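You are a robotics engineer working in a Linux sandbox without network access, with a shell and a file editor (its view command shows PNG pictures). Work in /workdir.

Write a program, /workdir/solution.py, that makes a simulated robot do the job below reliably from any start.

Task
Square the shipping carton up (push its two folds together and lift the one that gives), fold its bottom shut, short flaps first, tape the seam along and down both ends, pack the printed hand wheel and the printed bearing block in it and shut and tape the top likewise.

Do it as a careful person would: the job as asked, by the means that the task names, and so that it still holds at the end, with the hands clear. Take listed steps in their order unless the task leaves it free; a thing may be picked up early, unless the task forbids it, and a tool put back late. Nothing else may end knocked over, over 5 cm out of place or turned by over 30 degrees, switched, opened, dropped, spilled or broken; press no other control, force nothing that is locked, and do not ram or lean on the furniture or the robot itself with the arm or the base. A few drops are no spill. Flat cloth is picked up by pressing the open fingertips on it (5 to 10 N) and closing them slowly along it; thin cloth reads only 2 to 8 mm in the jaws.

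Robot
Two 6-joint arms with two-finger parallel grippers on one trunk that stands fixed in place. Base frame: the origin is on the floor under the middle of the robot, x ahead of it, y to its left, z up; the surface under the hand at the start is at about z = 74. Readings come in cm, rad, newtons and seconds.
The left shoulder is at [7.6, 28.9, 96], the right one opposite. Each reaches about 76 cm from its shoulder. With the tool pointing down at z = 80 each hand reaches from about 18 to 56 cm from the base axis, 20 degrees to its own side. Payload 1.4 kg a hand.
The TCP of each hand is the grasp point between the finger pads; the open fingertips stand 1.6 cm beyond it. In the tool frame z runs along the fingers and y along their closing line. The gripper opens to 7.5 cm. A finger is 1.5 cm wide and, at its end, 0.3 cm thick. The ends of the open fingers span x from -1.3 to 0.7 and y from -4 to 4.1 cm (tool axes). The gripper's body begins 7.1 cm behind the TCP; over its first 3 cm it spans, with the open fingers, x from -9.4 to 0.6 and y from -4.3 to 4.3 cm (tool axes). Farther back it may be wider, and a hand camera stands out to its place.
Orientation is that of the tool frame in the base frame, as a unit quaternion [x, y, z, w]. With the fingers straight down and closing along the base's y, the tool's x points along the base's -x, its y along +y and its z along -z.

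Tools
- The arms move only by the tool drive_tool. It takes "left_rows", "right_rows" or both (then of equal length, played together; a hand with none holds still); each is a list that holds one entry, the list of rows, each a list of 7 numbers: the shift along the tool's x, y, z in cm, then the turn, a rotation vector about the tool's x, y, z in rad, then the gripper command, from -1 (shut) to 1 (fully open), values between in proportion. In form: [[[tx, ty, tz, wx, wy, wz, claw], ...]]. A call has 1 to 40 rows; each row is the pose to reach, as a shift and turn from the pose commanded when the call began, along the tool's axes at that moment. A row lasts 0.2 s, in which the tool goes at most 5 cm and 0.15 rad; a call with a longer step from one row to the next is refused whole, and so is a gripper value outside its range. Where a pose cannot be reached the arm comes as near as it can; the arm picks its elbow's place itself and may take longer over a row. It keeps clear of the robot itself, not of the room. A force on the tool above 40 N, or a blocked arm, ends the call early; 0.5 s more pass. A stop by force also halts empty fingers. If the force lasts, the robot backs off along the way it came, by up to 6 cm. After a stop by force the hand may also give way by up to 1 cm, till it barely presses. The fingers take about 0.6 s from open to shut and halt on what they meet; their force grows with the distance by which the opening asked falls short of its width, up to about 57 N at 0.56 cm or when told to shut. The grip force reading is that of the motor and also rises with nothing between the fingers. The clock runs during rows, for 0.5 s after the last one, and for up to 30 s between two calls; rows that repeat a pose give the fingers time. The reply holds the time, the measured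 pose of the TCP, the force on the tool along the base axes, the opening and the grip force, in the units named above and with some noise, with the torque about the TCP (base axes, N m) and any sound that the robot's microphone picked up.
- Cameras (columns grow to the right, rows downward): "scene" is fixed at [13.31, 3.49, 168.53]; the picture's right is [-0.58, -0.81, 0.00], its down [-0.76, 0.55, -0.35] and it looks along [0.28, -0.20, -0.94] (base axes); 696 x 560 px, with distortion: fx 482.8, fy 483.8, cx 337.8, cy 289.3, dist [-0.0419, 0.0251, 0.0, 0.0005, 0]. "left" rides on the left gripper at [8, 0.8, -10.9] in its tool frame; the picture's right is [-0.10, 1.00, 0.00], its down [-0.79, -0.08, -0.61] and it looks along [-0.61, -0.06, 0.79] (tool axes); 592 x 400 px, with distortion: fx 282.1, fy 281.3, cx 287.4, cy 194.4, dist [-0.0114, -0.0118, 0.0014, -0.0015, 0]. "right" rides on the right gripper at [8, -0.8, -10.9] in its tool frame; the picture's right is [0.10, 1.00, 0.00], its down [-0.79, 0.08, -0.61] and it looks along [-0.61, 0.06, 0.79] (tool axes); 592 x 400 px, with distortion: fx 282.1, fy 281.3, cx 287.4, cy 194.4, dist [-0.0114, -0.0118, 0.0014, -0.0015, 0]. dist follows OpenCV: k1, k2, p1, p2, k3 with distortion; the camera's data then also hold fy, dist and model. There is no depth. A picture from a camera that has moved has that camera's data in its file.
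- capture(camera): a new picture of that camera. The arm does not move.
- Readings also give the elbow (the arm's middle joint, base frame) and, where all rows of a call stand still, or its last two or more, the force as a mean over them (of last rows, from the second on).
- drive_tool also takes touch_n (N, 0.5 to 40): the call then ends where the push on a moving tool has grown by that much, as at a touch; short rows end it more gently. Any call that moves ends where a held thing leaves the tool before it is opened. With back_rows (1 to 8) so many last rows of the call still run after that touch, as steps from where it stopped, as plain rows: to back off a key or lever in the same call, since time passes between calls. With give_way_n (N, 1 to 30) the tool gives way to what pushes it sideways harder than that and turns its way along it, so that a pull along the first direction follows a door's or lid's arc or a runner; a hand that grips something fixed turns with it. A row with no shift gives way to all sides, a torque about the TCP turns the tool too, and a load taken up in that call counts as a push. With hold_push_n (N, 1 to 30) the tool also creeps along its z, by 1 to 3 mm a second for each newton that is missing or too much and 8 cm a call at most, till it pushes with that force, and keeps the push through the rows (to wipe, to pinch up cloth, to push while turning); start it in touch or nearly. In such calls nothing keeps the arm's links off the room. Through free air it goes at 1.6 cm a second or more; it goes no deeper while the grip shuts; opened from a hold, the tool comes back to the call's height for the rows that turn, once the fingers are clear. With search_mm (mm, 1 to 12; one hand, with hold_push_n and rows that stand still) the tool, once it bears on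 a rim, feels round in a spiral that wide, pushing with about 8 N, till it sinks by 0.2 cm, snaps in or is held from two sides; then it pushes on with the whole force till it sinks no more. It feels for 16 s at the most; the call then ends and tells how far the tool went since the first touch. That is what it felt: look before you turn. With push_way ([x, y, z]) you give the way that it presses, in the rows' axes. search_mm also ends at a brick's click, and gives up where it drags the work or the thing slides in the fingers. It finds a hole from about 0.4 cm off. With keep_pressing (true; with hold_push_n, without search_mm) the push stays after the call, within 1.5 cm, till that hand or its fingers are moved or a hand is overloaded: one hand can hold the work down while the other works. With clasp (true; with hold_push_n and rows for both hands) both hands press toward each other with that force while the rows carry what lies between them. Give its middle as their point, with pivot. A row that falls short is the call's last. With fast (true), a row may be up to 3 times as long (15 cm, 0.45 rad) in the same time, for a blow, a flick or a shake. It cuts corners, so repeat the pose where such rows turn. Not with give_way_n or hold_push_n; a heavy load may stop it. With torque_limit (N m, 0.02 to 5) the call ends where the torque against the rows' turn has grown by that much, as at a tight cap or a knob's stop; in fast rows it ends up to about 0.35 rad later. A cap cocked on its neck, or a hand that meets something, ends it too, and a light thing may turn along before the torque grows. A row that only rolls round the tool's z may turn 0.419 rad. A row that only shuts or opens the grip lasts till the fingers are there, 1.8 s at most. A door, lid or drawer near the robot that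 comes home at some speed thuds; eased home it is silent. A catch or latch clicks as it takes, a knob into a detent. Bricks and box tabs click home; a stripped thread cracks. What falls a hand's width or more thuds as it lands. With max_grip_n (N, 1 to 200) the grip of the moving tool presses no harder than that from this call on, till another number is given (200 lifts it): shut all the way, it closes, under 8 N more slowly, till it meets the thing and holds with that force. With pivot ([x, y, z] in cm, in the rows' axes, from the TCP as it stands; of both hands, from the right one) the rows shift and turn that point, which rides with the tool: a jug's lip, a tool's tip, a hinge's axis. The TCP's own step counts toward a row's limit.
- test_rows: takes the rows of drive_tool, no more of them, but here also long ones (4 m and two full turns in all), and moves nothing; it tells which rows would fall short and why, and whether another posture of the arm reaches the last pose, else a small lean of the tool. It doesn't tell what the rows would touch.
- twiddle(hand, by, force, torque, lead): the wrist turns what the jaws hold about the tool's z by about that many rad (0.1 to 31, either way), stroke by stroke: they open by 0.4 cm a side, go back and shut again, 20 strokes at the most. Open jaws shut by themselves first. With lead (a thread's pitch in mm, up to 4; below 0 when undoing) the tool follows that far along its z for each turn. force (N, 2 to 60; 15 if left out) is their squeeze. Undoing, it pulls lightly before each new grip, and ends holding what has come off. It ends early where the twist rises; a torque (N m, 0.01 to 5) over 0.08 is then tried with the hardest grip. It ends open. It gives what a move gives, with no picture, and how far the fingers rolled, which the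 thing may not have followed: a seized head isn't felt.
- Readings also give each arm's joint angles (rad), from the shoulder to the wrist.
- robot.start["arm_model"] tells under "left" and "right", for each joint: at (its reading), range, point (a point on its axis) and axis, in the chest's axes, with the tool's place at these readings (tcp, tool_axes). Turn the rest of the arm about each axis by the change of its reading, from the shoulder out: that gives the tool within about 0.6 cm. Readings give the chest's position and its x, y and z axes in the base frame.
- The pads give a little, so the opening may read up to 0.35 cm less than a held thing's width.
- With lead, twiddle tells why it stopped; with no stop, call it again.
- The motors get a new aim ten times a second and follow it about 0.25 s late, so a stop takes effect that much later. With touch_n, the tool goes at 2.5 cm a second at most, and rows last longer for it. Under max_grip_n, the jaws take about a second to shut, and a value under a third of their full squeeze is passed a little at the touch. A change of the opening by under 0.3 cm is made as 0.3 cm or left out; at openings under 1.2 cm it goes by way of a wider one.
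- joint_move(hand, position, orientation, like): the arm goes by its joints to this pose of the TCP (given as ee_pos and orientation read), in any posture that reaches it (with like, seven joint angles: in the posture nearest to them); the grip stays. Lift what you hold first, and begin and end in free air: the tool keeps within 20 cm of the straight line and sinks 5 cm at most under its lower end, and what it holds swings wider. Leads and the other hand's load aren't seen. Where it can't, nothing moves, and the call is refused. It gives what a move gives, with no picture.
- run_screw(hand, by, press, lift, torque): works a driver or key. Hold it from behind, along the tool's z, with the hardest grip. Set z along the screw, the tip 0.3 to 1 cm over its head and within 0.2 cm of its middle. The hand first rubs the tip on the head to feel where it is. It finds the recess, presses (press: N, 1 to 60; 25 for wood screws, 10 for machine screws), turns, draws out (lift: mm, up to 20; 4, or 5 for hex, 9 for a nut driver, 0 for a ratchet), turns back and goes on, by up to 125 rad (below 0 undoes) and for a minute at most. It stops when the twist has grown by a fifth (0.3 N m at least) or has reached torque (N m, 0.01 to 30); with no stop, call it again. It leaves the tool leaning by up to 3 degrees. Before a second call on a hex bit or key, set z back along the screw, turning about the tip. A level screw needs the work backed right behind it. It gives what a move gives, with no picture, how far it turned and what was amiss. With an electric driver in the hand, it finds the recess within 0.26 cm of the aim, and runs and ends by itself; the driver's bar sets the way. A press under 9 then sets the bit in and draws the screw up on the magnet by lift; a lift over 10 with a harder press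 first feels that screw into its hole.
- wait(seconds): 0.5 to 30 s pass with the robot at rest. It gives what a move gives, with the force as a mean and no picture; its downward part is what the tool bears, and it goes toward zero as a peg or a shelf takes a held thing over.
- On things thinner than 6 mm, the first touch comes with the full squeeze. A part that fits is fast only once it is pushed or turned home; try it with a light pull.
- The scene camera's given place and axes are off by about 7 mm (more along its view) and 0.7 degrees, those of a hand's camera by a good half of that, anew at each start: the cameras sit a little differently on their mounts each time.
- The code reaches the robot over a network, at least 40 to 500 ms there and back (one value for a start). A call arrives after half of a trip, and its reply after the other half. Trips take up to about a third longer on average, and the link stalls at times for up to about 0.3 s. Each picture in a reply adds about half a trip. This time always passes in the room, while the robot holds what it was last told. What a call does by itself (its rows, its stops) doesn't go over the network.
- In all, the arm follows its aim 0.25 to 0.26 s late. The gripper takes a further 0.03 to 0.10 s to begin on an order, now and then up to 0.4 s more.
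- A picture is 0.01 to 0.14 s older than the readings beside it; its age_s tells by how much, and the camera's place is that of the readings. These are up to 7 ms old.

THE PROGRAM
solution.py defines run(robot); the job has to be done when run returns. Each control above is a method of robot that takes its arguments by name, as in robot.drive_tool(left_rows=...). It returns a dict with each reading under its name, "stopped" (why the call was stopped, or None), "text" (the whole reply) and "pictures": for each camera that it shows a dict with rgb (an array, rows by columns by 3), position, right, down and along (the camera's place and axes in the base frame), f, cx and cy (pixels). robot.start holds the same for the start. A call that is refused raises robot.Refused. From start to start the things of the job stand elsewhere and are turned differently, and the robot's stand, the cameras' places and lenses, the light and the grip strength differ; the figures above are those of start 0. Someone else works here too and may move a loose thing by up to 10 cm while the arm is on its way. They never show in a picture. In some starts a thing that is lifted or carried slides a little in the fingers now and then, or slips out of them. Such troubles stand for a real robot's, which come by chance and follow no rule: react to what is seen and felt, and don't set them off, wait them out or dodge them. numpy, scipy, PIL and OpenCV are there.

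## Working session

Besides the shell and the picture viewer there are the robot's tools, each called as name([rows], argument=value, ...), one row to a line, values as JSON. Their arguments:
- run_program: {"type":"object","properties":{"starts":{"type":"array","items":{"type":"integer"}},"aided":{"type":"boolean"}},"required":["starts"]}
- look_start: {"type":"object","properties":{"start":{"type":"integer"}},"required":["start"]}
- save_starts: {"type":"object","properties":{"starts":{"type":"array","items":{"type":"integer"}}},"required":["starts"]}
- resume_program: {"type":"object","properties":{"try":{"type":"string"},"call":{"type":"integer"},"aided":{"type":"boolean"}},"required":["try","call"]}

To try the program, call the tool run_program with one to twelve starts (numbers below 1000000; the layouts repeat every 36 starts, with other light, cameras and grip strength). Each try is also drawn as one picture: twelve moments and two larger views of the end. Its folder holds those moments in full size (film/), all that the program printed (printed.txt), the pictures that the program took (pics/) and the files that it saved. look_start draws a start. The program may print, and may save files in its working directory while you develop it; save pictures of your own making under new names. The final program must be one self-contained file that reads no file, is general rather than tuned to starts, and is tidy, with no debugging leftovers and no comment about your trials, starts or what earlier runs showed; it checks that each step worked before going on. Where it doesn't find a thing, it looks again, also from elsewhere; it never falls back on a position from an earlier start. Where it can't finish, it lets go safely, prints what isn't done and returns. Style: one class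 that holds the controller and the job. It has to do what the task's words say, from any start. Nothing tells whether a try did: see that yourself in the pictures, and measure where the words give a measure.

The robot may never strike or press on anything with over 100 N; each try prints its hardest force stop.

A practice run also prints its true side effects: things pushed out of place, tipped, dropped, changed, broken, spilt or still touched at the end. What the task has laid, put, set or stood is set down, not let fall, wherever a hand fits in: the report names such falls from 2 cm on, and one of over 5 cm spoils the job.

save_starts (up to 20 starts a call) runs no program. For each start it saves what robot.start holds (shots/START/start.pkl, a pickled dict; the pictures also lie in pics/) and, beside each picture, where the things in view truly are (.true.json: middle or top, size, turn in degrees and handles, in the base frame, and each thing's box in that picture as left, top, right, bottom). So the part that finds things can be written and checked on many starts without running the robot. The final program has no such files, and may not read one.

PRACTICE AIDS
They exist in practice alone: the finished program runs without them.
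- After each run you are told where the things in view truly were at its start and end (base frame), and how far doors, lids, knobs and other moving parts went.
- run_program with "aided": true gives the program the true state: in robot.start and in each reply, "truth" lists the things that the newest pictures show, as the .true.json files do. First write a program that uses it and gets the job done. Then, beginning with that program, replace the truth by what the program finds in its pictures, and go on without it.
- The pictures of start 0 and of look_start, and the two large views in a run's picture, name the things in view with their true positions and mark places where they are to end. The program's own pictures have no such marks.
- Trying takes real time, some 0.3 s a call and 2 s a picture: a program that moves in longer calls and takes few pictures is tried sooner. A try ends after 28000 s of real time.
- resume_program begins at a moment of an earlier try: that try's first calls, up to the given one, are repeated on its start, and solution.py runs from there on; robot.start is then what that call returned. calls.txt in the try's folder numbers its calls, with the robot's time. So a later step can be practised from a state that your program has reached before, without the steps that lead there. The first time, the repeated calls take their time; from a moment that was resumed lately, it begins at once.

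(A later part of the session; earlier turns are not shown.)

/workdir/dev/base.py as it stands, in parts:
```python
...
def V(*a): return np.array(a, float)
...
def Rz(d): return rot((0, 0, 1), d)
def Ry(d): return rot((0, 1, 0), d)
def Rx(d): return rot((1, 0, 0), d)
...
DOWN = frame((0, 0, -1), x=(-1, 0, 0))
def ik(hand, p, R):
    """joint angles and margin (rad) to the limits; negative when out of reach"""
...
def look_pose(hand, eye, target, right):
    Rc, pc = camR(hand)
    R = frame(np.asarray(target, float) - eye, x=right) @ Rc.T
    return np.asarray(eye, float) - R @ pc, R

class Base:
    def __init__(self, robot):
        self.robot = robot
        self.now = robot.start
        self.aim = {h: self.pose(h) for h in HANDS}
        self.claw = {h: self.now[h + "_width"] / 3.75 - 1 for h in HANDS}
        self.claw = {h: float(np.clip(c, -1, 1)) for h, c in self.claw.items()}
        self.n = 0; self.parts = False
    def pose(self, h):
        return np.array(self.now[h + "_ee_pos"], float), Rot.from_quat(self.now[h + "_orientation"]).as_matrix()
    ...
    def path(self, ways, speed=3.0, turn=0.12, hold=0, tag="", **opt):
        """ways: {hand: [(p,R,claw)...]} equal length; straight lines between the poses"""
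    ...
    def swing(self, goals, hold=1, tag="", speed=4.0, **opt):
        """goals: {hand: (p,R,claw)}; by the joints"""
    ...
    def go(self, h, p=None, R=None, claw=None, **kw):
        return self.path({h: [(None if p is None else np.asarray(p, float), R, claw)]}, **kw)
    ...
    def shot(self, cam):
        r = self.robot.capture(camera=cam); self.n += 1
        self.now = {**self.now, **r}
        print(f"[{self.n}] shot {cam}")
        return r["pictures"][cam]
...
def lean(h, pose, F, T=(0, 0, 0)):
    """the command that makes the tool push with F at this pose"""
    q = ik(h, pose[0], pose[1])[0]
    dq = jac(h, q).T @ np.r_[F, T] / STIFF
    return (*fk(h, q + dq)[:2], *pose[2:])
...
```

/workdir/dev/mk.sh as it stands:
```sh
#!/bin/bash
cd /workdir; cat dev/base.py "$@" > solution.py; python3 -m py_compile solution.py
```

View /tmp/a.png

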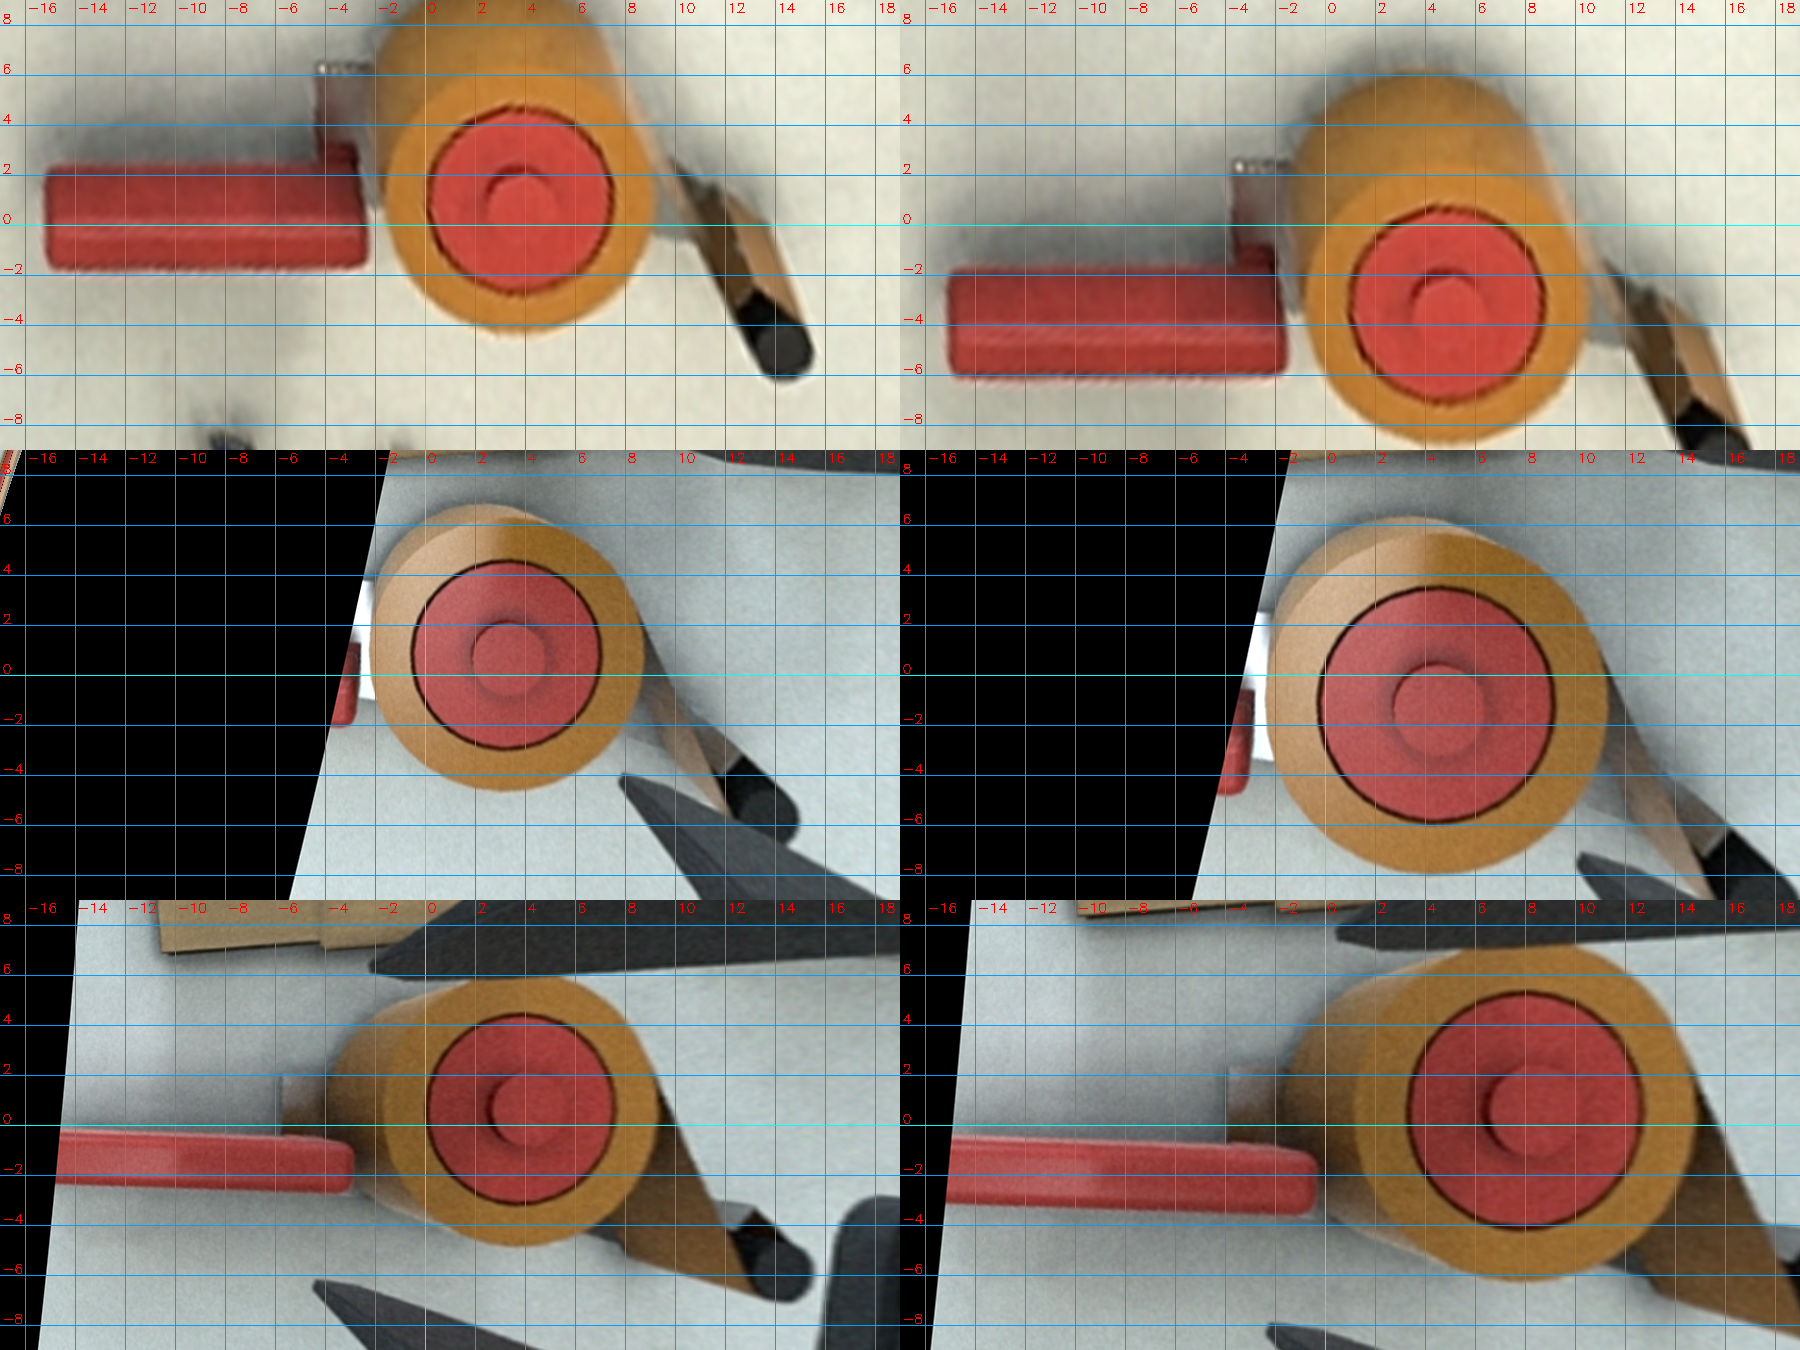

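```bash
cd /workdir; cat >> dev/base.py <<'E'
ROLLER = V(14.15, -5.05, 0)
def grip_frame(phi): return Ry(-phi) @ DOWN
def gun_R(az, delta): return Rz(az) @ Ry(delta) @ Rx(90)
def gun_tool(roller, G, grip, phi): return (np.asarray(roller, float) + G @ (grip - ROLLER), G @ grip_frame(phi))
E
cat > dev/e3.py <<'E'
def run(robot):
    b = Base(robot)
    b.swing({"left": (V(30,30,96), DOWN), "right": (V(32,-46,92), DOWN)})
    c, G0 = V(46.6,-44.1,76.9), Rz(10)
    phi = 30; grip = V(-6,-1.85,-0.5)
    R = G0 @ grip_frame(phi); p = c + G0 @ grip
    b.swing({"right": (p - R[:,2]*8, R, 0.6)})
    b.shot("right")
    b.go("right", p, speed=1.5, hold=2)
    b.shot("right")
    b.go("right", claw=-1, hold=5)
    b.shot("right")
    b.go("right", p+V(0,0,14), speed=1.5, hold=3)
    b.shot("right")
    T = gun_tool(V(48,-16,86), gun_R(0,50), grip, phi)
    print(ik("right",*T))
    b.swing({"right": T}, hold=3, speed=2.5)
    b.shot("right"); b.shot("scene")
    e = look_pose("left", V(36,8,92), V(48,-16,80), V(1,0.5,0)); print(ik("left",*e))
    b.swing({"left": e}, hold=2)
    b.shot("left")
E
dev/mk.sh dev/e3.py; python3 - <<'E'
import sys; sys.path.insert(0,'/workdir/dev')
from base import *
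phi = 30; grip = V(-6,-1.85,-0.5)
for x in (52,45,38):
  for d in (90,70,50,30):
    print(x,d,ik('right',*gun_tool(V(x,-16,77), gun_R(0,d), grip, phi)))
e = look_pose("left", V(36,8,92), V(48,-16,80), V(1,0.5,0)); print(e[0],ik("left",*e))
E
```

```text
52 90 (array([-0.04,  1.03,  0.81,  1.38,  0.53,  1.49]), np.float64(0.15745155376382236))
52 70 (array([-0.05,  0.54,  1.68,  0.65,  0.51,  1.47]), np.float64(0.4730124810066082))
52 50 (array([-0.06,  0.31,  2.25, -0.02,  0.48,  1.46]), np.float64(0.4494979920776795))
52 30 (array([-0.08,  0.4 ,  2.66, -0.89,  0.46,  1.48]), np.float64(0.3932415730977943))
45 90 (array([-0.05,  0.69,  1.42,  1.12,  0.53,  1.47]), np.float64(0.4158243151270833))
45 70 (array([-0.06,  0.31,  2.03,  0.56,  0.51,  1.45]), np.float64(0.47032208078120663))
45 50 (array([-0.08,  0.08,  2.53, -0.05,  0.47,  1.43]), np.float64(0.4397244299408861))
45 30 (array([-0.11,  0.28,  2.94, -1.01,  0.43,  1.44]), np.float64(0.11665355836424807))
38 90 (array([-0.06,  0.44,  1.82,  0.99,  0.53,  1.45]), np.float64(0.4916706183904581))
38 70 (array([-0.08,  0.08,  2.32,  0.54,  0.5 ,  1.42]), np.float64(0.4666021187944943))
38 50 (array([-0.11, -0.19,  2.78,  0.04,  0.46,  1.38]), np.float64(0.27869683106629584))
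38 30 (array([-0.17,  0.12,  3.19, -1.02,  0.39,  1.34]), np.float64(-0.1387245125073644))
[41.46 -2.94 86.17] (array([ 0.71,  0.63,  1.49,  0.56,  1.39, -0.26]), np.float64(0.9746413494718917))
```

run_program(starts=[27], aided=true)

```text
start 27: the program ran to its end; ended at 20 s after 14 calls; force stops 0; side effects: tape gun is still touched; picture: runs/011_start27/film.png
truly, at the start (base frame, cm): shipping carton middle [43.2, -5.5, 74.2], turned -90.0 degrees; printed hand wheel middle [33.0, 9.2, 75.5], turned 38.0 degrees; shipping carton inside top [39.0, -5.5, 81.8], turned -90.0 degrees; printed bearing block middle [57.3, 16.7, 75.7], turned 49.0 degrees; shipping carton back bottom flap middle [34.6, -20.5, 75.1], turned to 0.0 degrees (shut 90.0, open 0.0); shipping carton front bottom flap middle [34.6, -5.5, 74.2], turned to 0.0 degrees (shut 90.0, open 0.0); shipping carton left bottom flap middle [35.0, -2.5, 74.8], turned to 0.0 degrees (shut 90.0, open 0.0); shipping carton back wall middle [43.2, -20.5, 75.1], turned to 178.0 degrees (shut 90.0, open 0.0); shipping carton left wall middle [43.2, -2.5, 74.8], turned to 2.0 degrees (shut 90.0, open 0.0); shipping carton back top flap middle [51.8, -20.5, 75.1], turned to 0.0 degrees (shut 90.0, open 0.0); shipping carton front top flap middle [51.8, -5.5, 74.2], turned to 0.0 degrees (shut 90.0, open 0.0); shipping carton left top flap middle [51.4, -2.5, 74.8], turned to 0.0 degrees (shut 90.0, open 0.0); red tape gun middle [46.6, -44.1, 76.9], turned 10.0 degrees
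truly, at the end (base frame, cm): printed hand wheel middle [33.0, 9.2, 75.5], turned 38.0 degrees; shipping carton inside top [39.0, -5.5, 81.8], turned -90.0 degrees; printed bearing block middle [57.3, 16.7, 75.7], turned 49.0 degrees; red tape gun middle [42.6, -16.9, 98.0], turned -6.0 degrees; shipping carton left wall middle [43.2, -2.5, 74.8], turned to 2.0 degrees (shut 90.0, open 0.0); shipping carton left bottom flap middle [35.0, -2.5, 74.8], turned to 0.0 degrees (shut 90.0, open 0.0); shipping carton front bottom flap middle [34.6, -5.5, 74.2], turned to 0.0 degrees (shut 90.0, open 0.0); shipping carton left top flap middle [51.4, -2.5, 74.8], turned to 0.0 degrees (shut 90.0, open 0.0); shipping carton front top flap middle [51.8, -5.5, 74.2], turned to 0.0 degrees (shut 90.0, open 0.0); shipping carton back wall middle [43.2, -20.5, 75.1], turned to 178.0 degrees (shut 90.0, open 0.0); shipping carton back bottom flap middle [34.6, -20.5, 75.1], turned to 0.0 degrees (shut 90.0, open 0.0); shipping carton back top flap middle [51.8, -20.5, 75.1], turned to 0.0 degrees (shut 90.0, open 0.0); carton leaflet middle [76.6, -15.0, 87.3], turned -90.0 degrees
truly, parts that move: shipping carton back bottom flap turns from 90 (shut) to 0 (open) degrees: 0 at the start, 0 to 0 on the way, 0 at the end; shipping carton front bottom flap turns from 90 (shut) to 0 (open) degrees: 0 at the start, 0 to 0 on the way, 0 at the end; shipping carton left bottom flap turns from 90 (shut) to 0 (open) degrees: 0 at the start, 0 to 0 on the way, 0 at the end; shipping carton back wall turns from 90 (shut) to 0 (open) degrees: 178 at the start, 178 to 178 on the way, 178 at the end; shipping carton left wall turns from 90 (shut) to 0 (open) degrees: 2 at the start, 2 to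 2 on the way, 2 at the end; shipping carton back top flap turns from 90 (shut) to 0 (open) degrees: 0 at the start, 0 to 0 on the way, 0 at the end; shipping carton front top flap turns from 90 (shut) to 0 (open) degrees: 0 at the start, 0 to 0 on the way, 0 at the end; shipping carton left top flap turns from 90 (shut) to 0 (open) degrees: 0 at the start, 0 to 0 on the way, 0 at the end
[1]  t=2.6 
    l p=[29.97 30.04 96.09] e=[-0.03  0.04  0.09] er=[-0.  -0.  -0.3] F=[1.5 0.  0.3] w=7.5 g=0.1
    r p=[ 31.86 -45.92  91.97] e=[-0.14  0.08 -0.03] er=[-0.2 -0.  -0.1] F=[ 0.5 -1.   1.1] w=7.5 g=0.0
      truth: C@[43.2, -5.5, 74.2] y-90.0 t0 bW=178 lW=2 b_b=0 l_b=0 b_t=0 red tape gun@[46.6, -44.1, 76.9] y10.0 t0
[2]  t=4.4 
    r p=[ 36.98 -47.59  83.2 ] e=[-0.09  0.07 -0.13] er=[ 0.   0.3 -0.4] F=[ 1.6 -1.4  0.2] w=5.99 g=0.0
      truth: C@[43.2, -5.5, 74.2] y-90.0 t0 bW=178 b_b=0 l_b=0 b_t=0 red tape gun@[46.6, -44.1, 76.9] y10.0 t0
[3] shot right
[4]  t=6.7 
    r p=[ 41.06 -46.91  76.51] e=[0.05 0.05 0.11] er=[ 0.1 -0.1 -0. ] F=[-1.4  0.6  0.1] w=5.99 g=0.1
      truth: C@[43.2, -5.5, 74.2] y-90.0 t0 rW=2 bW=178 r_b=-0 b_b=0 r_t=-0 b_t=0 red tape gun@[46.6, -44.1, 76.9] y10.0 t0
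[5] shot right
[6]  t=8.9 
    r p=[ 41.01 -47.    76.42] e=[-0.   -0.04  0.02] er=[-0.3  0.1 -0.1] F=[-2.9  1.6  0.6] w=2.18 g=57.8
      truth: C@[43.2, -5.5, 74.2] y-90.0 t0 rW=2 bW=178 r_b=-0 b_b=0 r_t=-0 b_t=0 red tape gun@[46.6, -43.9, 76.9] y9.0 t0
[7] shot right
[8]  t=12.2 
    r p=[ 40.13 -46.91  89.68] e=[-0.88  0.05 -0.72] er=[-0.   2.5 -0.6] F=[ 0.3  0.1 -5.1] w=2.18 g=58.1
      truth: C@[43.2, -5.5, 74.2] y-90.0 t0 rW=2 bW=178 r_b=-0 b_b=0 r_t=-0 b_t=0 red tape gun@[45.7, -43.7, 89.7] y9.0 t4
[9] shot right
(array([-0.07, -0.03,  2.22,  0.36,  0.48,  1.45]), np.float64(0.4444448115400118))
[10]  t=16.7 
    r p=[ 37.47 -15.68 102.31] e=[-0.03 -0.18 -1.18] er=[-2.   3.4 -1.6] F=[-2.2  0.4 -4. ] w=2.18 g=57.9
      truth: C@[43.2, -5.5, 74.2] y-90.0 t0 bW=178 rW=2 lW=2 b_b=0 r_b=-0 f_b=0 l_b=0 b_t=0 r_t=-0 f_t=0 l_t=0 red tape gun@[42.6, -16.9, 98.0] y-6.0 t87
[11] shot right
[12] shot scene
(array([ 0.71,  0.63,  1.49,  0.56,  1.39, -0.26]), np.float64(0.9746413494718917))
[13]  t=20.1 
    l p=[41.39 -2.96 86.45] e=[-0.07 -0.02  0.28] er=[-0.   0.   0.2] F=[-0.8  0.6  0.3] w=7.5 g=0.1
      truth: C@[43.2, -5.5, 74.2] y-90.0 t0 lW=2 bW=178 l_b=0 f_b=0 b_b=0 l_t=0 f_t=0 b_t=0 red tape gun@[42.6, -16.9, 98.0] y-6.0 t87
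[14] shot left
```

```bash
cd /workdir; cat > dev/last.py <<'E'
import sys, cv2, numpy as np, os, glob
# usage: last.py n cols scale [gain] [run] : montage of the last n pictures of the newest run
n, cols, sc = int(sys.argv[1]), int(sys.argv[2]), float(sys.argv[3])
g = float(sys.argv[4]) if len(sys.argv) > 4 else 1
run = sys.argv[5] if len(sys.argv) > 5 else sorted(glob.glob('/workdir/runs/*_start*'), key=lambda f: int(os.path.basename(f).split('_')[0]))[-1]
fs = [f for f in sorted(glob.glob(run + '/pics/*.png')) if '/000_' not in f][-n:]
ims = []
for f in fs:
    im = np.clip(cv2.imread(f) * g, 0, 255).astype(np.uint8)
    if 'scene' in f: im = cv2.resize(im, (497, 400), interpolation=cv2.INTER_AREA) if len({('scene' in x) for x in fs}) > 1 else im
    else: im = im[::-1, ::-1]
    im = cv2.resize(im, None, fx=sc, fy=sc, interpolation=cv2.INTER_CUBIC if sc > 1 else cv2.INTER_AREA)
    cv2.putText(im, os.path.basename(f)[:-4], (5, 20), 0, 0.6, (0, 0, 255), 2); ims.append(im)
H = max(i.shape[0] for i in ims); W = max(i.shape[1] for i in ims)
ims = [cv2.copyMakeBorder(i, 0, H - i.shape[0], 0, W - i.shape[1], 0) for i in ims]
while len(ims) % cols: ims.append(np.zeros_like(ims[0]))
cv2.imwrite('/tmp/a.png', np.vstack([np.hstack(ims[i:i + cols]) for i in range(0, len(ims), cols)]))
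print(run, [os.path.basename(f) for f in fs])
E
python3 dev/last.py 6 3 1 1.4
```

```text
/workdir/runs/011_start27 ['006_right.png', '008_right.png', '011_right.png', '013_right.png', '014_scene.png', '016_left.png']
```

View /tmp/a.png

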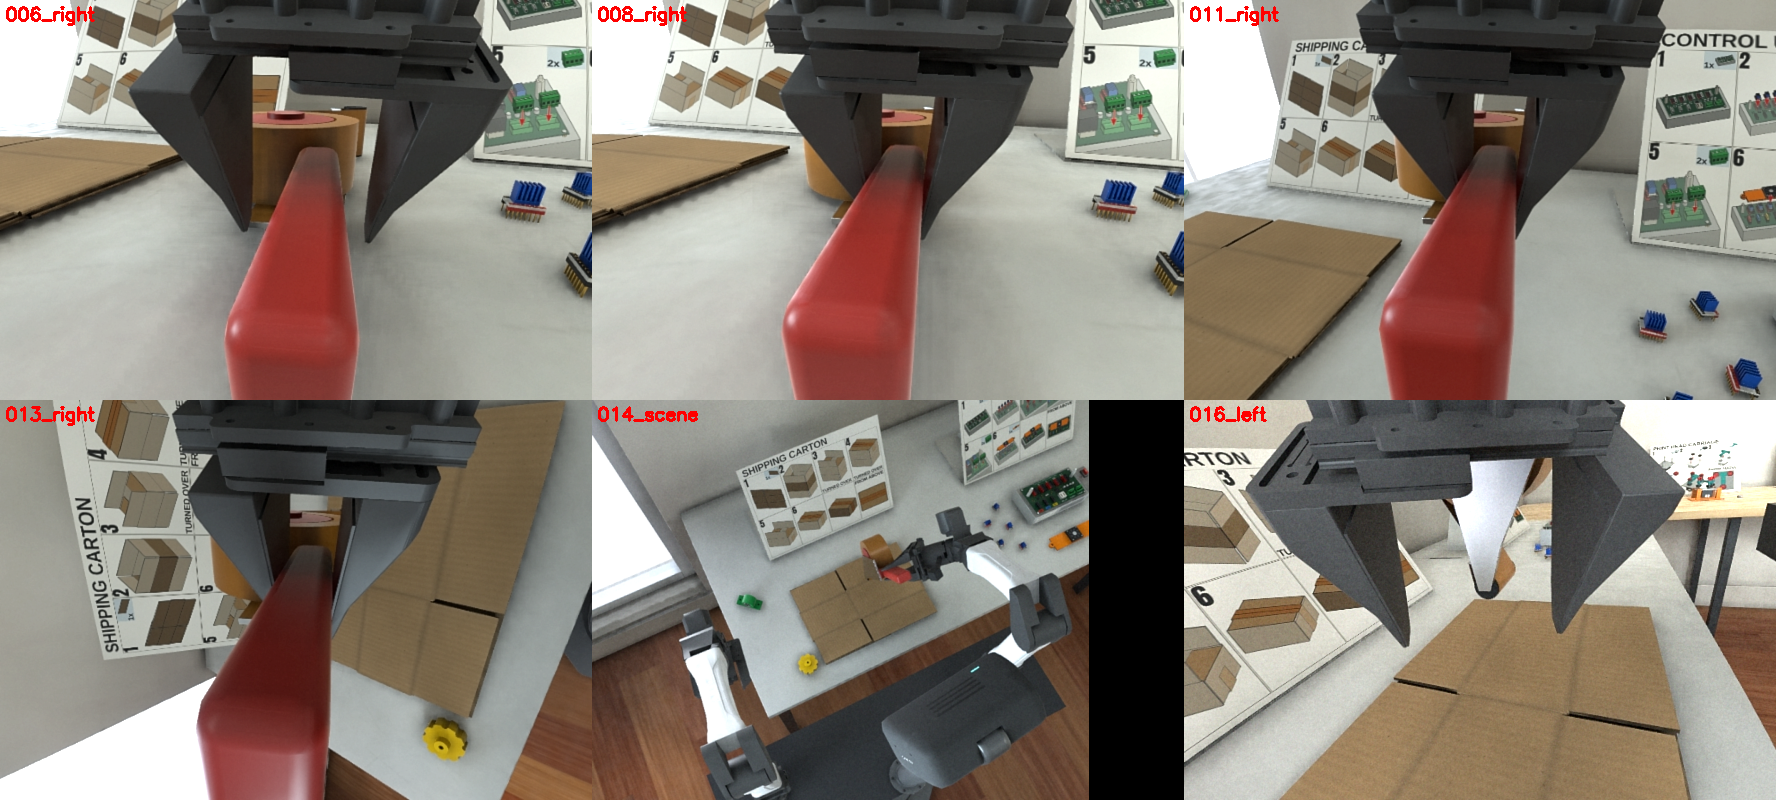

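```bash
cd /workdir; cat >> dev/base.py <<'E'
def gun_cmd(roller, G, grip, phi, F=(0, 0, 0)):
    p, R = gun_tool(roller, G, grip, phi); W = V(0, 0, 4.3); F = np.asarray(F, float)
    T = np.cross(G @ (V(1.5, 0, 0) - grip) / 100, W) + np.cross(G @ (ROLLER - grip) / 100, F)
    return lean("right", (p, R), W + F, T)
def roller_of(pose, grip, phi):
    G = pose[1] @ grip_frame(phi).T
    return pose[0] + G @ (ROLLER - grip)
E
cat > dev/e3b.py <<'E'
def run(robot):
    b = Base(robot)
    phi = 30; grip = V(-6,-1.85,-0.5)
    b.aim["right"] = gun_tool(V(48,-16,86), gun_R(0,50), grip, phi)
    e = look_pose("left", V(36,8,88), V(47,-14,81), V(1,0.5,0)); print(ik("left",*e))
    b.swing({"left": e}, hold=2)
    def g(x,z,d,F=(0,0,0),**kw):
        b.path({"right":[gun_cmd(V(x,-15,z),gun_R(0,d),grip,phi,F)]},**{"hold":2,"speed":1,**kw}); print("   roller",roller_of(b.pose("right"),grip,phi))
    g(52,79,60); b.shot("left")
    g(52,76.4,60,(0,0,-5)); b.shot("left")
    g(47,76.4,60,(-1,0,-5)); b.shot("left")
    g(41,76.4,60,(-1,0,-5)); b.shot("left")
    g(38,81,60); b.shot("left")
    g(36,86,60); b.shot("left")
E
dev/mk.sh dev/e3b.py
```

```text
(no output)
```

resume_program(try="runs/011_start27", call=14, aided=true)

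```text
start 27: the program ran to its end; ended at 36 s after 13 calls; force stops 0; side effects: tape gun is still touched; picture: runs/012_start27/film.png
truly, at the start (base frame, cm): shipping carton middle [43.2, -5.5, 74.2], turned -90.0 degrees; printed hand wheel middle [33.0, 9.2, 75.5], turned 38.0 degrees; shipping carton inside top [39.0, -5.5, 81.8], turned -90.0 degrees; printed bearing block middle [57.3, 16.7, 75.7], turned 49.0 degrees; shipping carton back bottom flap middle [34.6, -20.5, 75.1], turned to 0.0 degrees (shut 90.0, open 0.0); shipping carton front bottom flap middle [34.6, -5.5, 74.2], turned to 0.0 degrees (shut 90.0, open 0.0); shipping carton left bottom flap middle [35.0, -2.5, 74.8], turned to 0.0 degrees (shut 90.0, open 0.0); shipping carton back wall middle [43.2, -20.5, 75.1], turned to 178.0 degrees (shut 90.0, open 0.0); shipping carton left wall middle [43.2, -2.5, 74.8], turned to 2.0 degrees (shut 90.0, open 0.0); shipping carton back top flap middle [51.8, -20.5, 75.1], turned to 0.0 degrees (shut 90.0, open 0.0); shipping carton front top flap middle [51.8, -5.5, 74.2], turned to 0.0 degrees (shut 90.0, open 0.0); shipping carton left top flap middle [51.4, -2.5, 74.8], turned to 0.0 degrees (shut 90.0, open 0.0); red tape gun middle [46.6, -44.1, 76.9], turned 10.0 degrees
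truly, at the end (base frame, cm): printed hand wheel middle [33.0, 9.2, 75.5], turned 38.0 degrees; shipping carton inside top [22.4, -7.1, 81.8], turned -89.0 degrees; printed bearing block middle [57.3, 16.7, 75.7], turned 49.0 degrees; shipping carton left top flap middle [34.8, -3.8, 74.8], turned to 0.0 degrees (shut 90.0, open 0.0); red tape gun middle [37.7, -14.6, 91.2], turned 6.0 degrees; shipping carton front top flap middle [35.2, -6.8, 74.2], turned to 0.3 degrees (shut 90.0, open 0.0); shipping carton left wall middle [26.6, -4.0, 74.8], turned to 2.0 degrees (shut 90.0, open 0.0); shipping carton back top flap middle [35.5, -21.8, 75.1], turned to 0.5 degrees (shut 90.0, open 0.0); shipping carton back wall middle [26.9, -22.0, 75.1], turned to 178.0 degrees (shut 90.0, open 0.0); shipping carton left bottom flap middle [18.3, -4.2, 74.8], turned to 0.0 degrees (shut 90.0, open 0.0); shipping carton front bottom flap middle [18.0, -7.2, 74.2], turned to -0.0 degrees (shut 90.0, open 0.0); shipping carton back bottom flap middle [18.3, -22.2, 75.1], turned to -0.0 degrees (shut 90.0, open 0.0); carton leaflet middle [76.6, -15.0, 87.3], turned -90.0 degrees
truly, parts that move: shipping carton back bottom flap turns from 90 (shut) to 0 (open) degrees: 0 at the start, 0 to 0 on the way, -0 at the end; shipping carton front bottom flap turns from 90 (shut) to 0 (open) degrees: 0 at the start, 0 to 0 on the way, -0 at the end; shipping carton left bottom flap turns from 90 (shut) to 0 (open) degrees: 0 at the start, 0 to 0 on the way, 0 at the end; shipping carton back wall turns from 90 (shut) to 0 (open) degrees: 178 at the start, 178 to 178 on the way, 178 at the end; shipping carton left wall turns from 90 (shut) to 0 (open) degrees: 2 at the start, 2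 to 2 on the way, 2 at the end; shipping carton back top flap turns from 90 (shut) to 0 (open) degrees: 0 at the start, 0 to 0.5 on the way, 0.5 at the end; shipping carton front top flap turns from 90 (shut) to 0 (open) degrees: 0 at the start, 0 to 0.3 on the way, 0.3 at the end; shipping carton left top flap turns from 90 (shut) to 0 (open) degrees: 0 at the start, 0 to 0 on the way, 0 at the end
(array([ 0.69,  0.6 ,  1.69,  0.26,  1.33, -0.24]), np.float64(1.2793231053790701))
[1]  t=21.6 
    l p=[41.79 -3.5  83.78] e=[ 0.02  0.07 -0.2 ] er=[ 0.1 -0.2 -0.2] F=[ 1.7 -2.4 -0.9] w=7.5 g=0.1
      truth: lW=2 bW=178 l_b=0 f_b=0 b_b=0 l_t=0 f_t=0 b_t=0 red tape gun@[42.6, -16.9, 98.1] y-6.0 t87
[2]  t=24.4 
    r p=[ 44.71 -14.16 100.32] e=[0.03 0.13 0.99] er=[ 0.9 -5.4  1.8] F=[-2.2  0.6  3.9] w=2.18 g=57.4
      truth: lW=2 bW=178 l_b=0 f_b=-0 b_b=-0 l_t=0 f_t=0 b_t=0 red tape gun@[55.4, -13.6, 89.6] y10.0 t94
   roller [ 54.82 -12.98  82.63]
[3] shot left
[4]  t=26.5 
    r p=[ 44.85 -14.04  98.12] e=[0.23 0.5  2.93] er=[  3.6 -15.1   5.5] F=[-1.3  0.  10.6] w=2.18 g=57.5
      truth: lW=2 bW=178 l_b=0 f_b=-0 b_b=-0 l_t=0 f_t=0 b_t=0 red tape gun@[56.7, -13.2, 88.9] y11.0 t94
   roller [ 56.39 -12.68  81.34]
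[5] shot left
[6]  t=28.8 
    r p=[ 40.01 -14.11  97.5 ] e=[0.71 0.38 2.35] er=[  2.2 -18.    5.9] F=[ 1.5 -0.2  7.8] w=2.21 g=58.1
      truth: lW=2 bW=178 l_b=0 f_b=-0 b_b=-0 l_t=0 f_t=0 b_t=0 red tape gun@[52.2, -13.0, 88.7] y10.0 t94
   roller [ 51.76 -12.99  80.85]
[7] shot left
[8]  t=31.1 
    r p=[ 33.75 -14.33  96.49] e=[0.45 0.16 1.33] er=[  1.1 -11.1   3.4] F=[1.9 0.  2.9] w=2.66 g=34.7
      truth: lW=2 bW=178 l_b=0 f_b=-0 b_b=-0 l_t=0 f_t=0 b_t=0 red tape gun@[46.4, -13.5, 88.2] y9.0 t95
   roller [ 43.47 -14.    78.55]
[9] shot left
[10]  t=34.1 
    r p=[ 30.83 -14.31 101.17] e=[ 0.15 -0.02 -0.07] er=[-0.8 -1.1  0. ] F=[ 2.  -0.8 -0.5] w=2.27 g=10.3
      truth: lW=2 bW=178 l_b=0 f_b=-0 b_b=-0 l_t=0 f_t=0 b_t=0 red tape gun@[41.3, -13.9, 89.7] y9.0 t94
   roller [ 39.56 -13.94  82.73]
[11] shot left
[12]  t=36.1 STOP stopped in row 5 (right hand): the held thing left the tool; the commanded pose is now the measured one
    r p=[ 29.01 -14.45 104.06] e=[ 0.36 -0.16 -2.18] er=[-2.2  4.  -1.8] F=[-0.7  0.7 -2.7] w=2.18 g=57.2
      truth: lW=2 bW=178 l_b=0 f_b=-0 b_b=-0 l_t=0 f_t=0 b_t=0 red tape gun@[37.7, -14.6, 91.2] y6.0 t93
   roller [ 36.07 -14.8   84.91]
[13] shot left
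```

```bash
cd /workdir; python3 dev/last.py 6 3 1 1.0
```

```text
/workdir/runs/012_start27 ['021_left.png', '024_left.png', '026_left.png', '028_left.png', '031_left.png', '033_left.png']
```

View /tmp/a.png

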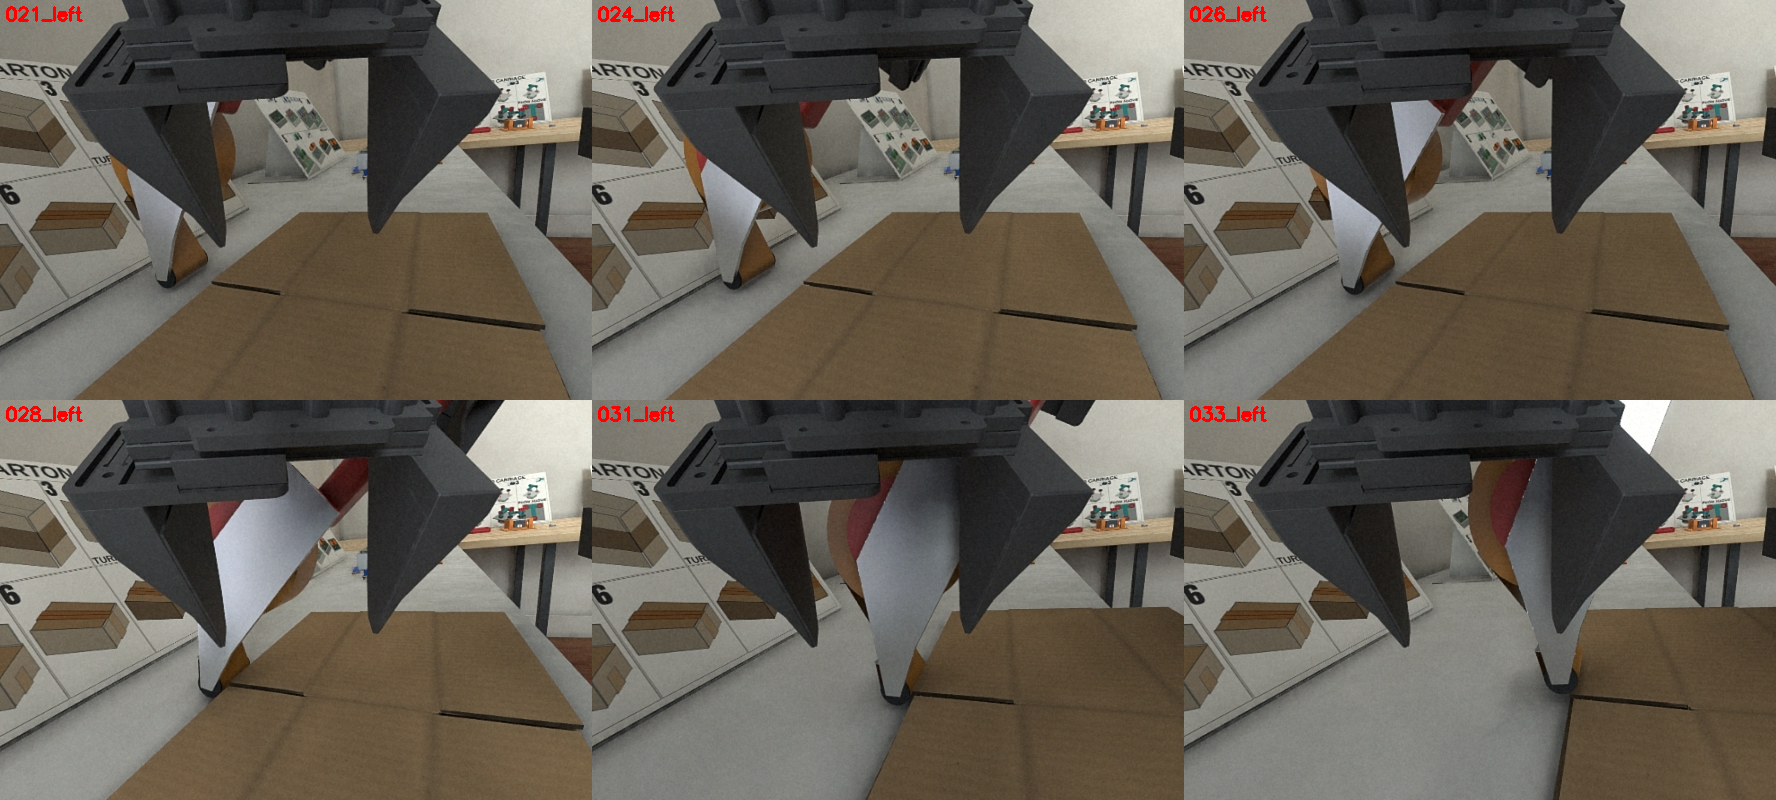

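```bash
cd /workdir; python3 - <<'E'
s=open('dev/base.py').read()
s=s.replace('''self.claw = {h: float(np.clip(c, -1, 1)) for h, c in self.claw.items()}''','''self.claw = {h: -1.0 if self.now[h + "_grasp_force"] > 5 else float(np.clip(c, -1, 1)) for h, c in self.claw.items()}''')
open('dev/base.py','w').write(s)
E
dev/mk.sh dev/e3b.py
```

```text
(no output)
```

resume_program(try="runs/011_start27", call=14, aided=true)

```text
start 27: the program ran to its end; ended at 36 s after 13 calls; force stops 0; side effects: tape gun is still touched; picture: runs/013_start27/film.png
truly, at the start (base frame, cm): shipping carton middle [43.2, -5.5, 74.2], turned -90.0 degrees; printed hand wheel middle [33.0, 9.2, 75.5], turned 38.0 degrees; shipping carton inside top [39.0, -5.5, 81.8], turned -90.0 degrees; printed bearing block middle [57.3, 16.7, 75.7], turned 49.0 degrees; shipping carton back bottom flap middle [34.6, -20.5, 75.1], turned to 0.0 degrees (shut 90.0, open 0.0); shipping carton front bottom flap middle [34.6, -5.5, 74.2], turned to 0.0 degrees (shut 90.0, open 0.0); shipping carton left bottom flap middle [35.0, -2.5, 74.8], turned to 0.0 degrees (shut 90.0, open 0.0); shipping carton back wall middle [43.2, -20.5, 75.1], turned to 178.0 degrees (shut 90.0, open 0.0); shipping carton left wall middle [43.2, -2.5, 74.8], turned to 2.0 degrees (shut 90.0, open 0.0); shipping carton back top flap middle [51.8, -20.5, 75.1], turned to 0.0 degrees (shut 90.0, open 0.0); shipping carton front top flap middle [51.8, -5.5, 74.2], turned to 0.0 degrees (shut 90.0, open 0.0); shipping carton left top flap middle [51.4, -2.5, 74.8], turned to 0.0 degrees (shut 90.0, open 0.0); red tape gun middle [46.6, -44.1, 76.9], turned 10.0 degrees
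truly, at the end (base frame, cm): printed hand wheel middle [33.0, 9.2, 75.5], turned 38.0 degrees; shipping carton inside top [39.0, -5.5, 81.8], turned -90.0 degrees; printed bearing block middle [57.3, 16.7, 75.7], turned 49.0 degrees; red tape gun middle [33.4, -15.3, 100.3], turned -1.0 degrees; shipping carton left wall middle [43.2, -2.5, 74.8], turned to 2.0 degrees (shut 90.0, open 0.0); shipping carton left bottom flap middle [35.0, -2.5, 74.8], turned to -0.0 degrees (shut 90.0, open 0.0); shipping carton front bottom flap middle [34.6, -5.5, 74.2], turned to 0.0 degrees (shut 90.0, open 0.0); shipping carton left top flap middle [51.4, -2.5, 74.8], turned to 0.0 degrees (shut 90.0, open 0.0); shipping carton front top flap middle [51.8, -5.5, 74.2], turned to 0.1 degrees (shut 90.0, open 0.0); shipping carton back wall middle [43.2, -20.5, 75.1], turned to 178.0 degrees (shut 90.0, open 0.0); shipping carton back bottom flap middle [34.6, -20.5, 75.1], turned to -0.0 degrees (shut 90.0, open 0.0); shipping carton back top flap middle [51.8, -20.5, 75.1], turned to 0.5 degrees (shut 90.0, open 0.0); carton leaflet middle [76.6, -15.0, 87.3], turned -90.0 degrees
truly, parts that move: shipping carton back bottom flap turns from 90 (shut) to 0 (open) degrees: 0 at the start, 0 to 0 on the way, -0 at the end; shipping carton front bottom flap turns from 90 (shut) to 0 (open) degrees: 0 at the start, 0 to 0 on the way, 0 at the end; shipping carton left bottom flap turns from 90 (shut) to 0 (open) degrees: 0 at the start, 0 to 0 on the way, -0 at the end; shipping carton back wall turns from 90 (shut) to 0 (open) degrees: 178 at the start, 178 to 178 on the way, 178 at the end; shipping carton left wall turns from 90 (shut) to 0 (open) degrees: 2 at the start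, 2 to 2 on the way, 2 at the end; shipping carton back top flap turns from 90 (shut) to 0 (open) degrees: 0 at the start, 0 to 0.5 on the way, 0.5 at the end; shipping carton front top flap turns from 90 (shut) to 0 (open) degrees: 0 at the start, 0 to 0.1 on the way, 0.1 at the end; shipping carton left top flap turns from 90 (shut) to 0 (open) degrees: 0 at the start, 0 to 0 on the way, 0 at the end
(array([ 0.69,  0.6 ,  1.69,  0.26,  1.33, -0.24]), np.float64(1.2793231053790701))
[1]  t=21.6 
    l p=[41.81 -3.49 83.67] e=[ 0.04  0.08 -0.31] er=[ 0.1 -0.2 -0.2] F=[ 1.9 -2.3 -1.1] w=7.5 g=0.1
      truth: lW=2 bW=178 l_b=0 f_b=0 b_b=0 l_t=0 f_t=0 b_t=0 red tape gun@[42.6, -16.9, 98.1] y-6.0 t87
[2]  t=24.4 
    r p=[ 44.64 -14.4   98.2 ] e=[-0.04 -0.11 -1.13] er=[-2.4  2.7 -1.6] F=[-2.9  0.6 -4.1] w=2.18 g=58.1
      truth: lW=2 bW=178 l_b=0 f_b=0 b_b=0 l_t=0 f_t=0 b_t=0 red tape gun@[49.4, -15.5, 93.4] y-1.0 t89
   roller [ 52.18 -14.79  79.24]
[3] shot left
[4]  t=26.5 
    r p=[ 44.67 -14.39  95.86] e=[0.05 0.15 0.67] er=[ 1.1 -1.7  0.7] F=[-0.8 -0.7  4.5] w=2.18 g=58.1
      truth: lW=2 bW=178 l_b=-0 f_b=0 b_b=-0 l_t=0 f_t=0 b_t=0 red tape gun@[49.4, -15.4, 91.3] y0.0 t90
   roller [ 52.06 -14.6   76.84]
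[5] shot left
[6]  t=28.8 
    r p=[ 39.55 -14.33  95.8 ] e=[0.25 0.16 0.65] er=[ 1.1 -4.6  1.4] F=[0.  0.2 3.2] w=2.18 g=58.1
      truth: lW=2 bW=178 l_b=-0 f_b=0 b_b=-0 l_t=0 f_t=0 b_t=0 red tape gun@[44.3, -15.1, 91.3] y2.0 t90
   roller [ 47.15 -14.3   76.86]
[7] shot left
[8]  t=31.1 
    r p=[ 33.53 -14.4   95.86] e=[0.23 0.09 0.7 ] er=[ 0.9 -4.   1.4] F=[ 2.4 -0.4  3.2] w=2.18 g=58.0
      truth: lW=2 bW=178 l_b=-0 f_b=0 b_b=-0 l_t=0 f_t=0 b_t=0 red tape gun@[38.3, -15.1, 91.3] y2.0 t90
   roller [ 40.94 -14.45  76.84]
[9] shot left
[10]  t=33.5 
    r p=[ 30.72 -14.48 100.27] e=[ 0.04 -0.19 -0.97] er=[-2.5  2.9 -1.9] F=[ 2.4 -0.5 -4.2] w=2.18 g=58.5
      truth: lW=2 bW=178 l_b=-0 f_b=0 b_b=-0 l_t=0 f_t=0 b_t=0 red tape gun@[35.4, -15.4, 95.5] y-1.0 t89
   roller [ 38.14 -14.93  81.26]
[11] shot left
[12]  t=35.8 
    r p=[ 28.73 -14.47 105.07] e=[ 0.08 -0.18 -1.17] er=[-2.4  3.  -1.6] F=[ 0.2  0.1 -5.4] w=2.18 g=57.9
      truth: lW=2 bW=178 l_b=-0 f_b=0 b_b=-0 l_t=0 f_t=0 b_t=0 red tape gun@[33.4, -15.3, 100.3] y-1.0 t89
   roller [ 36.13 -14.87  86.05]
[13] shot left
```

```bash
cd /workdir; python3 dev/last.py 6 3 1 1.0
```

```text
/workdir/runs/013_start27 ['022_left.png', '025_left.png', '027_left.png', '029_left.png', '032_left.png', '034_left.png']
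```

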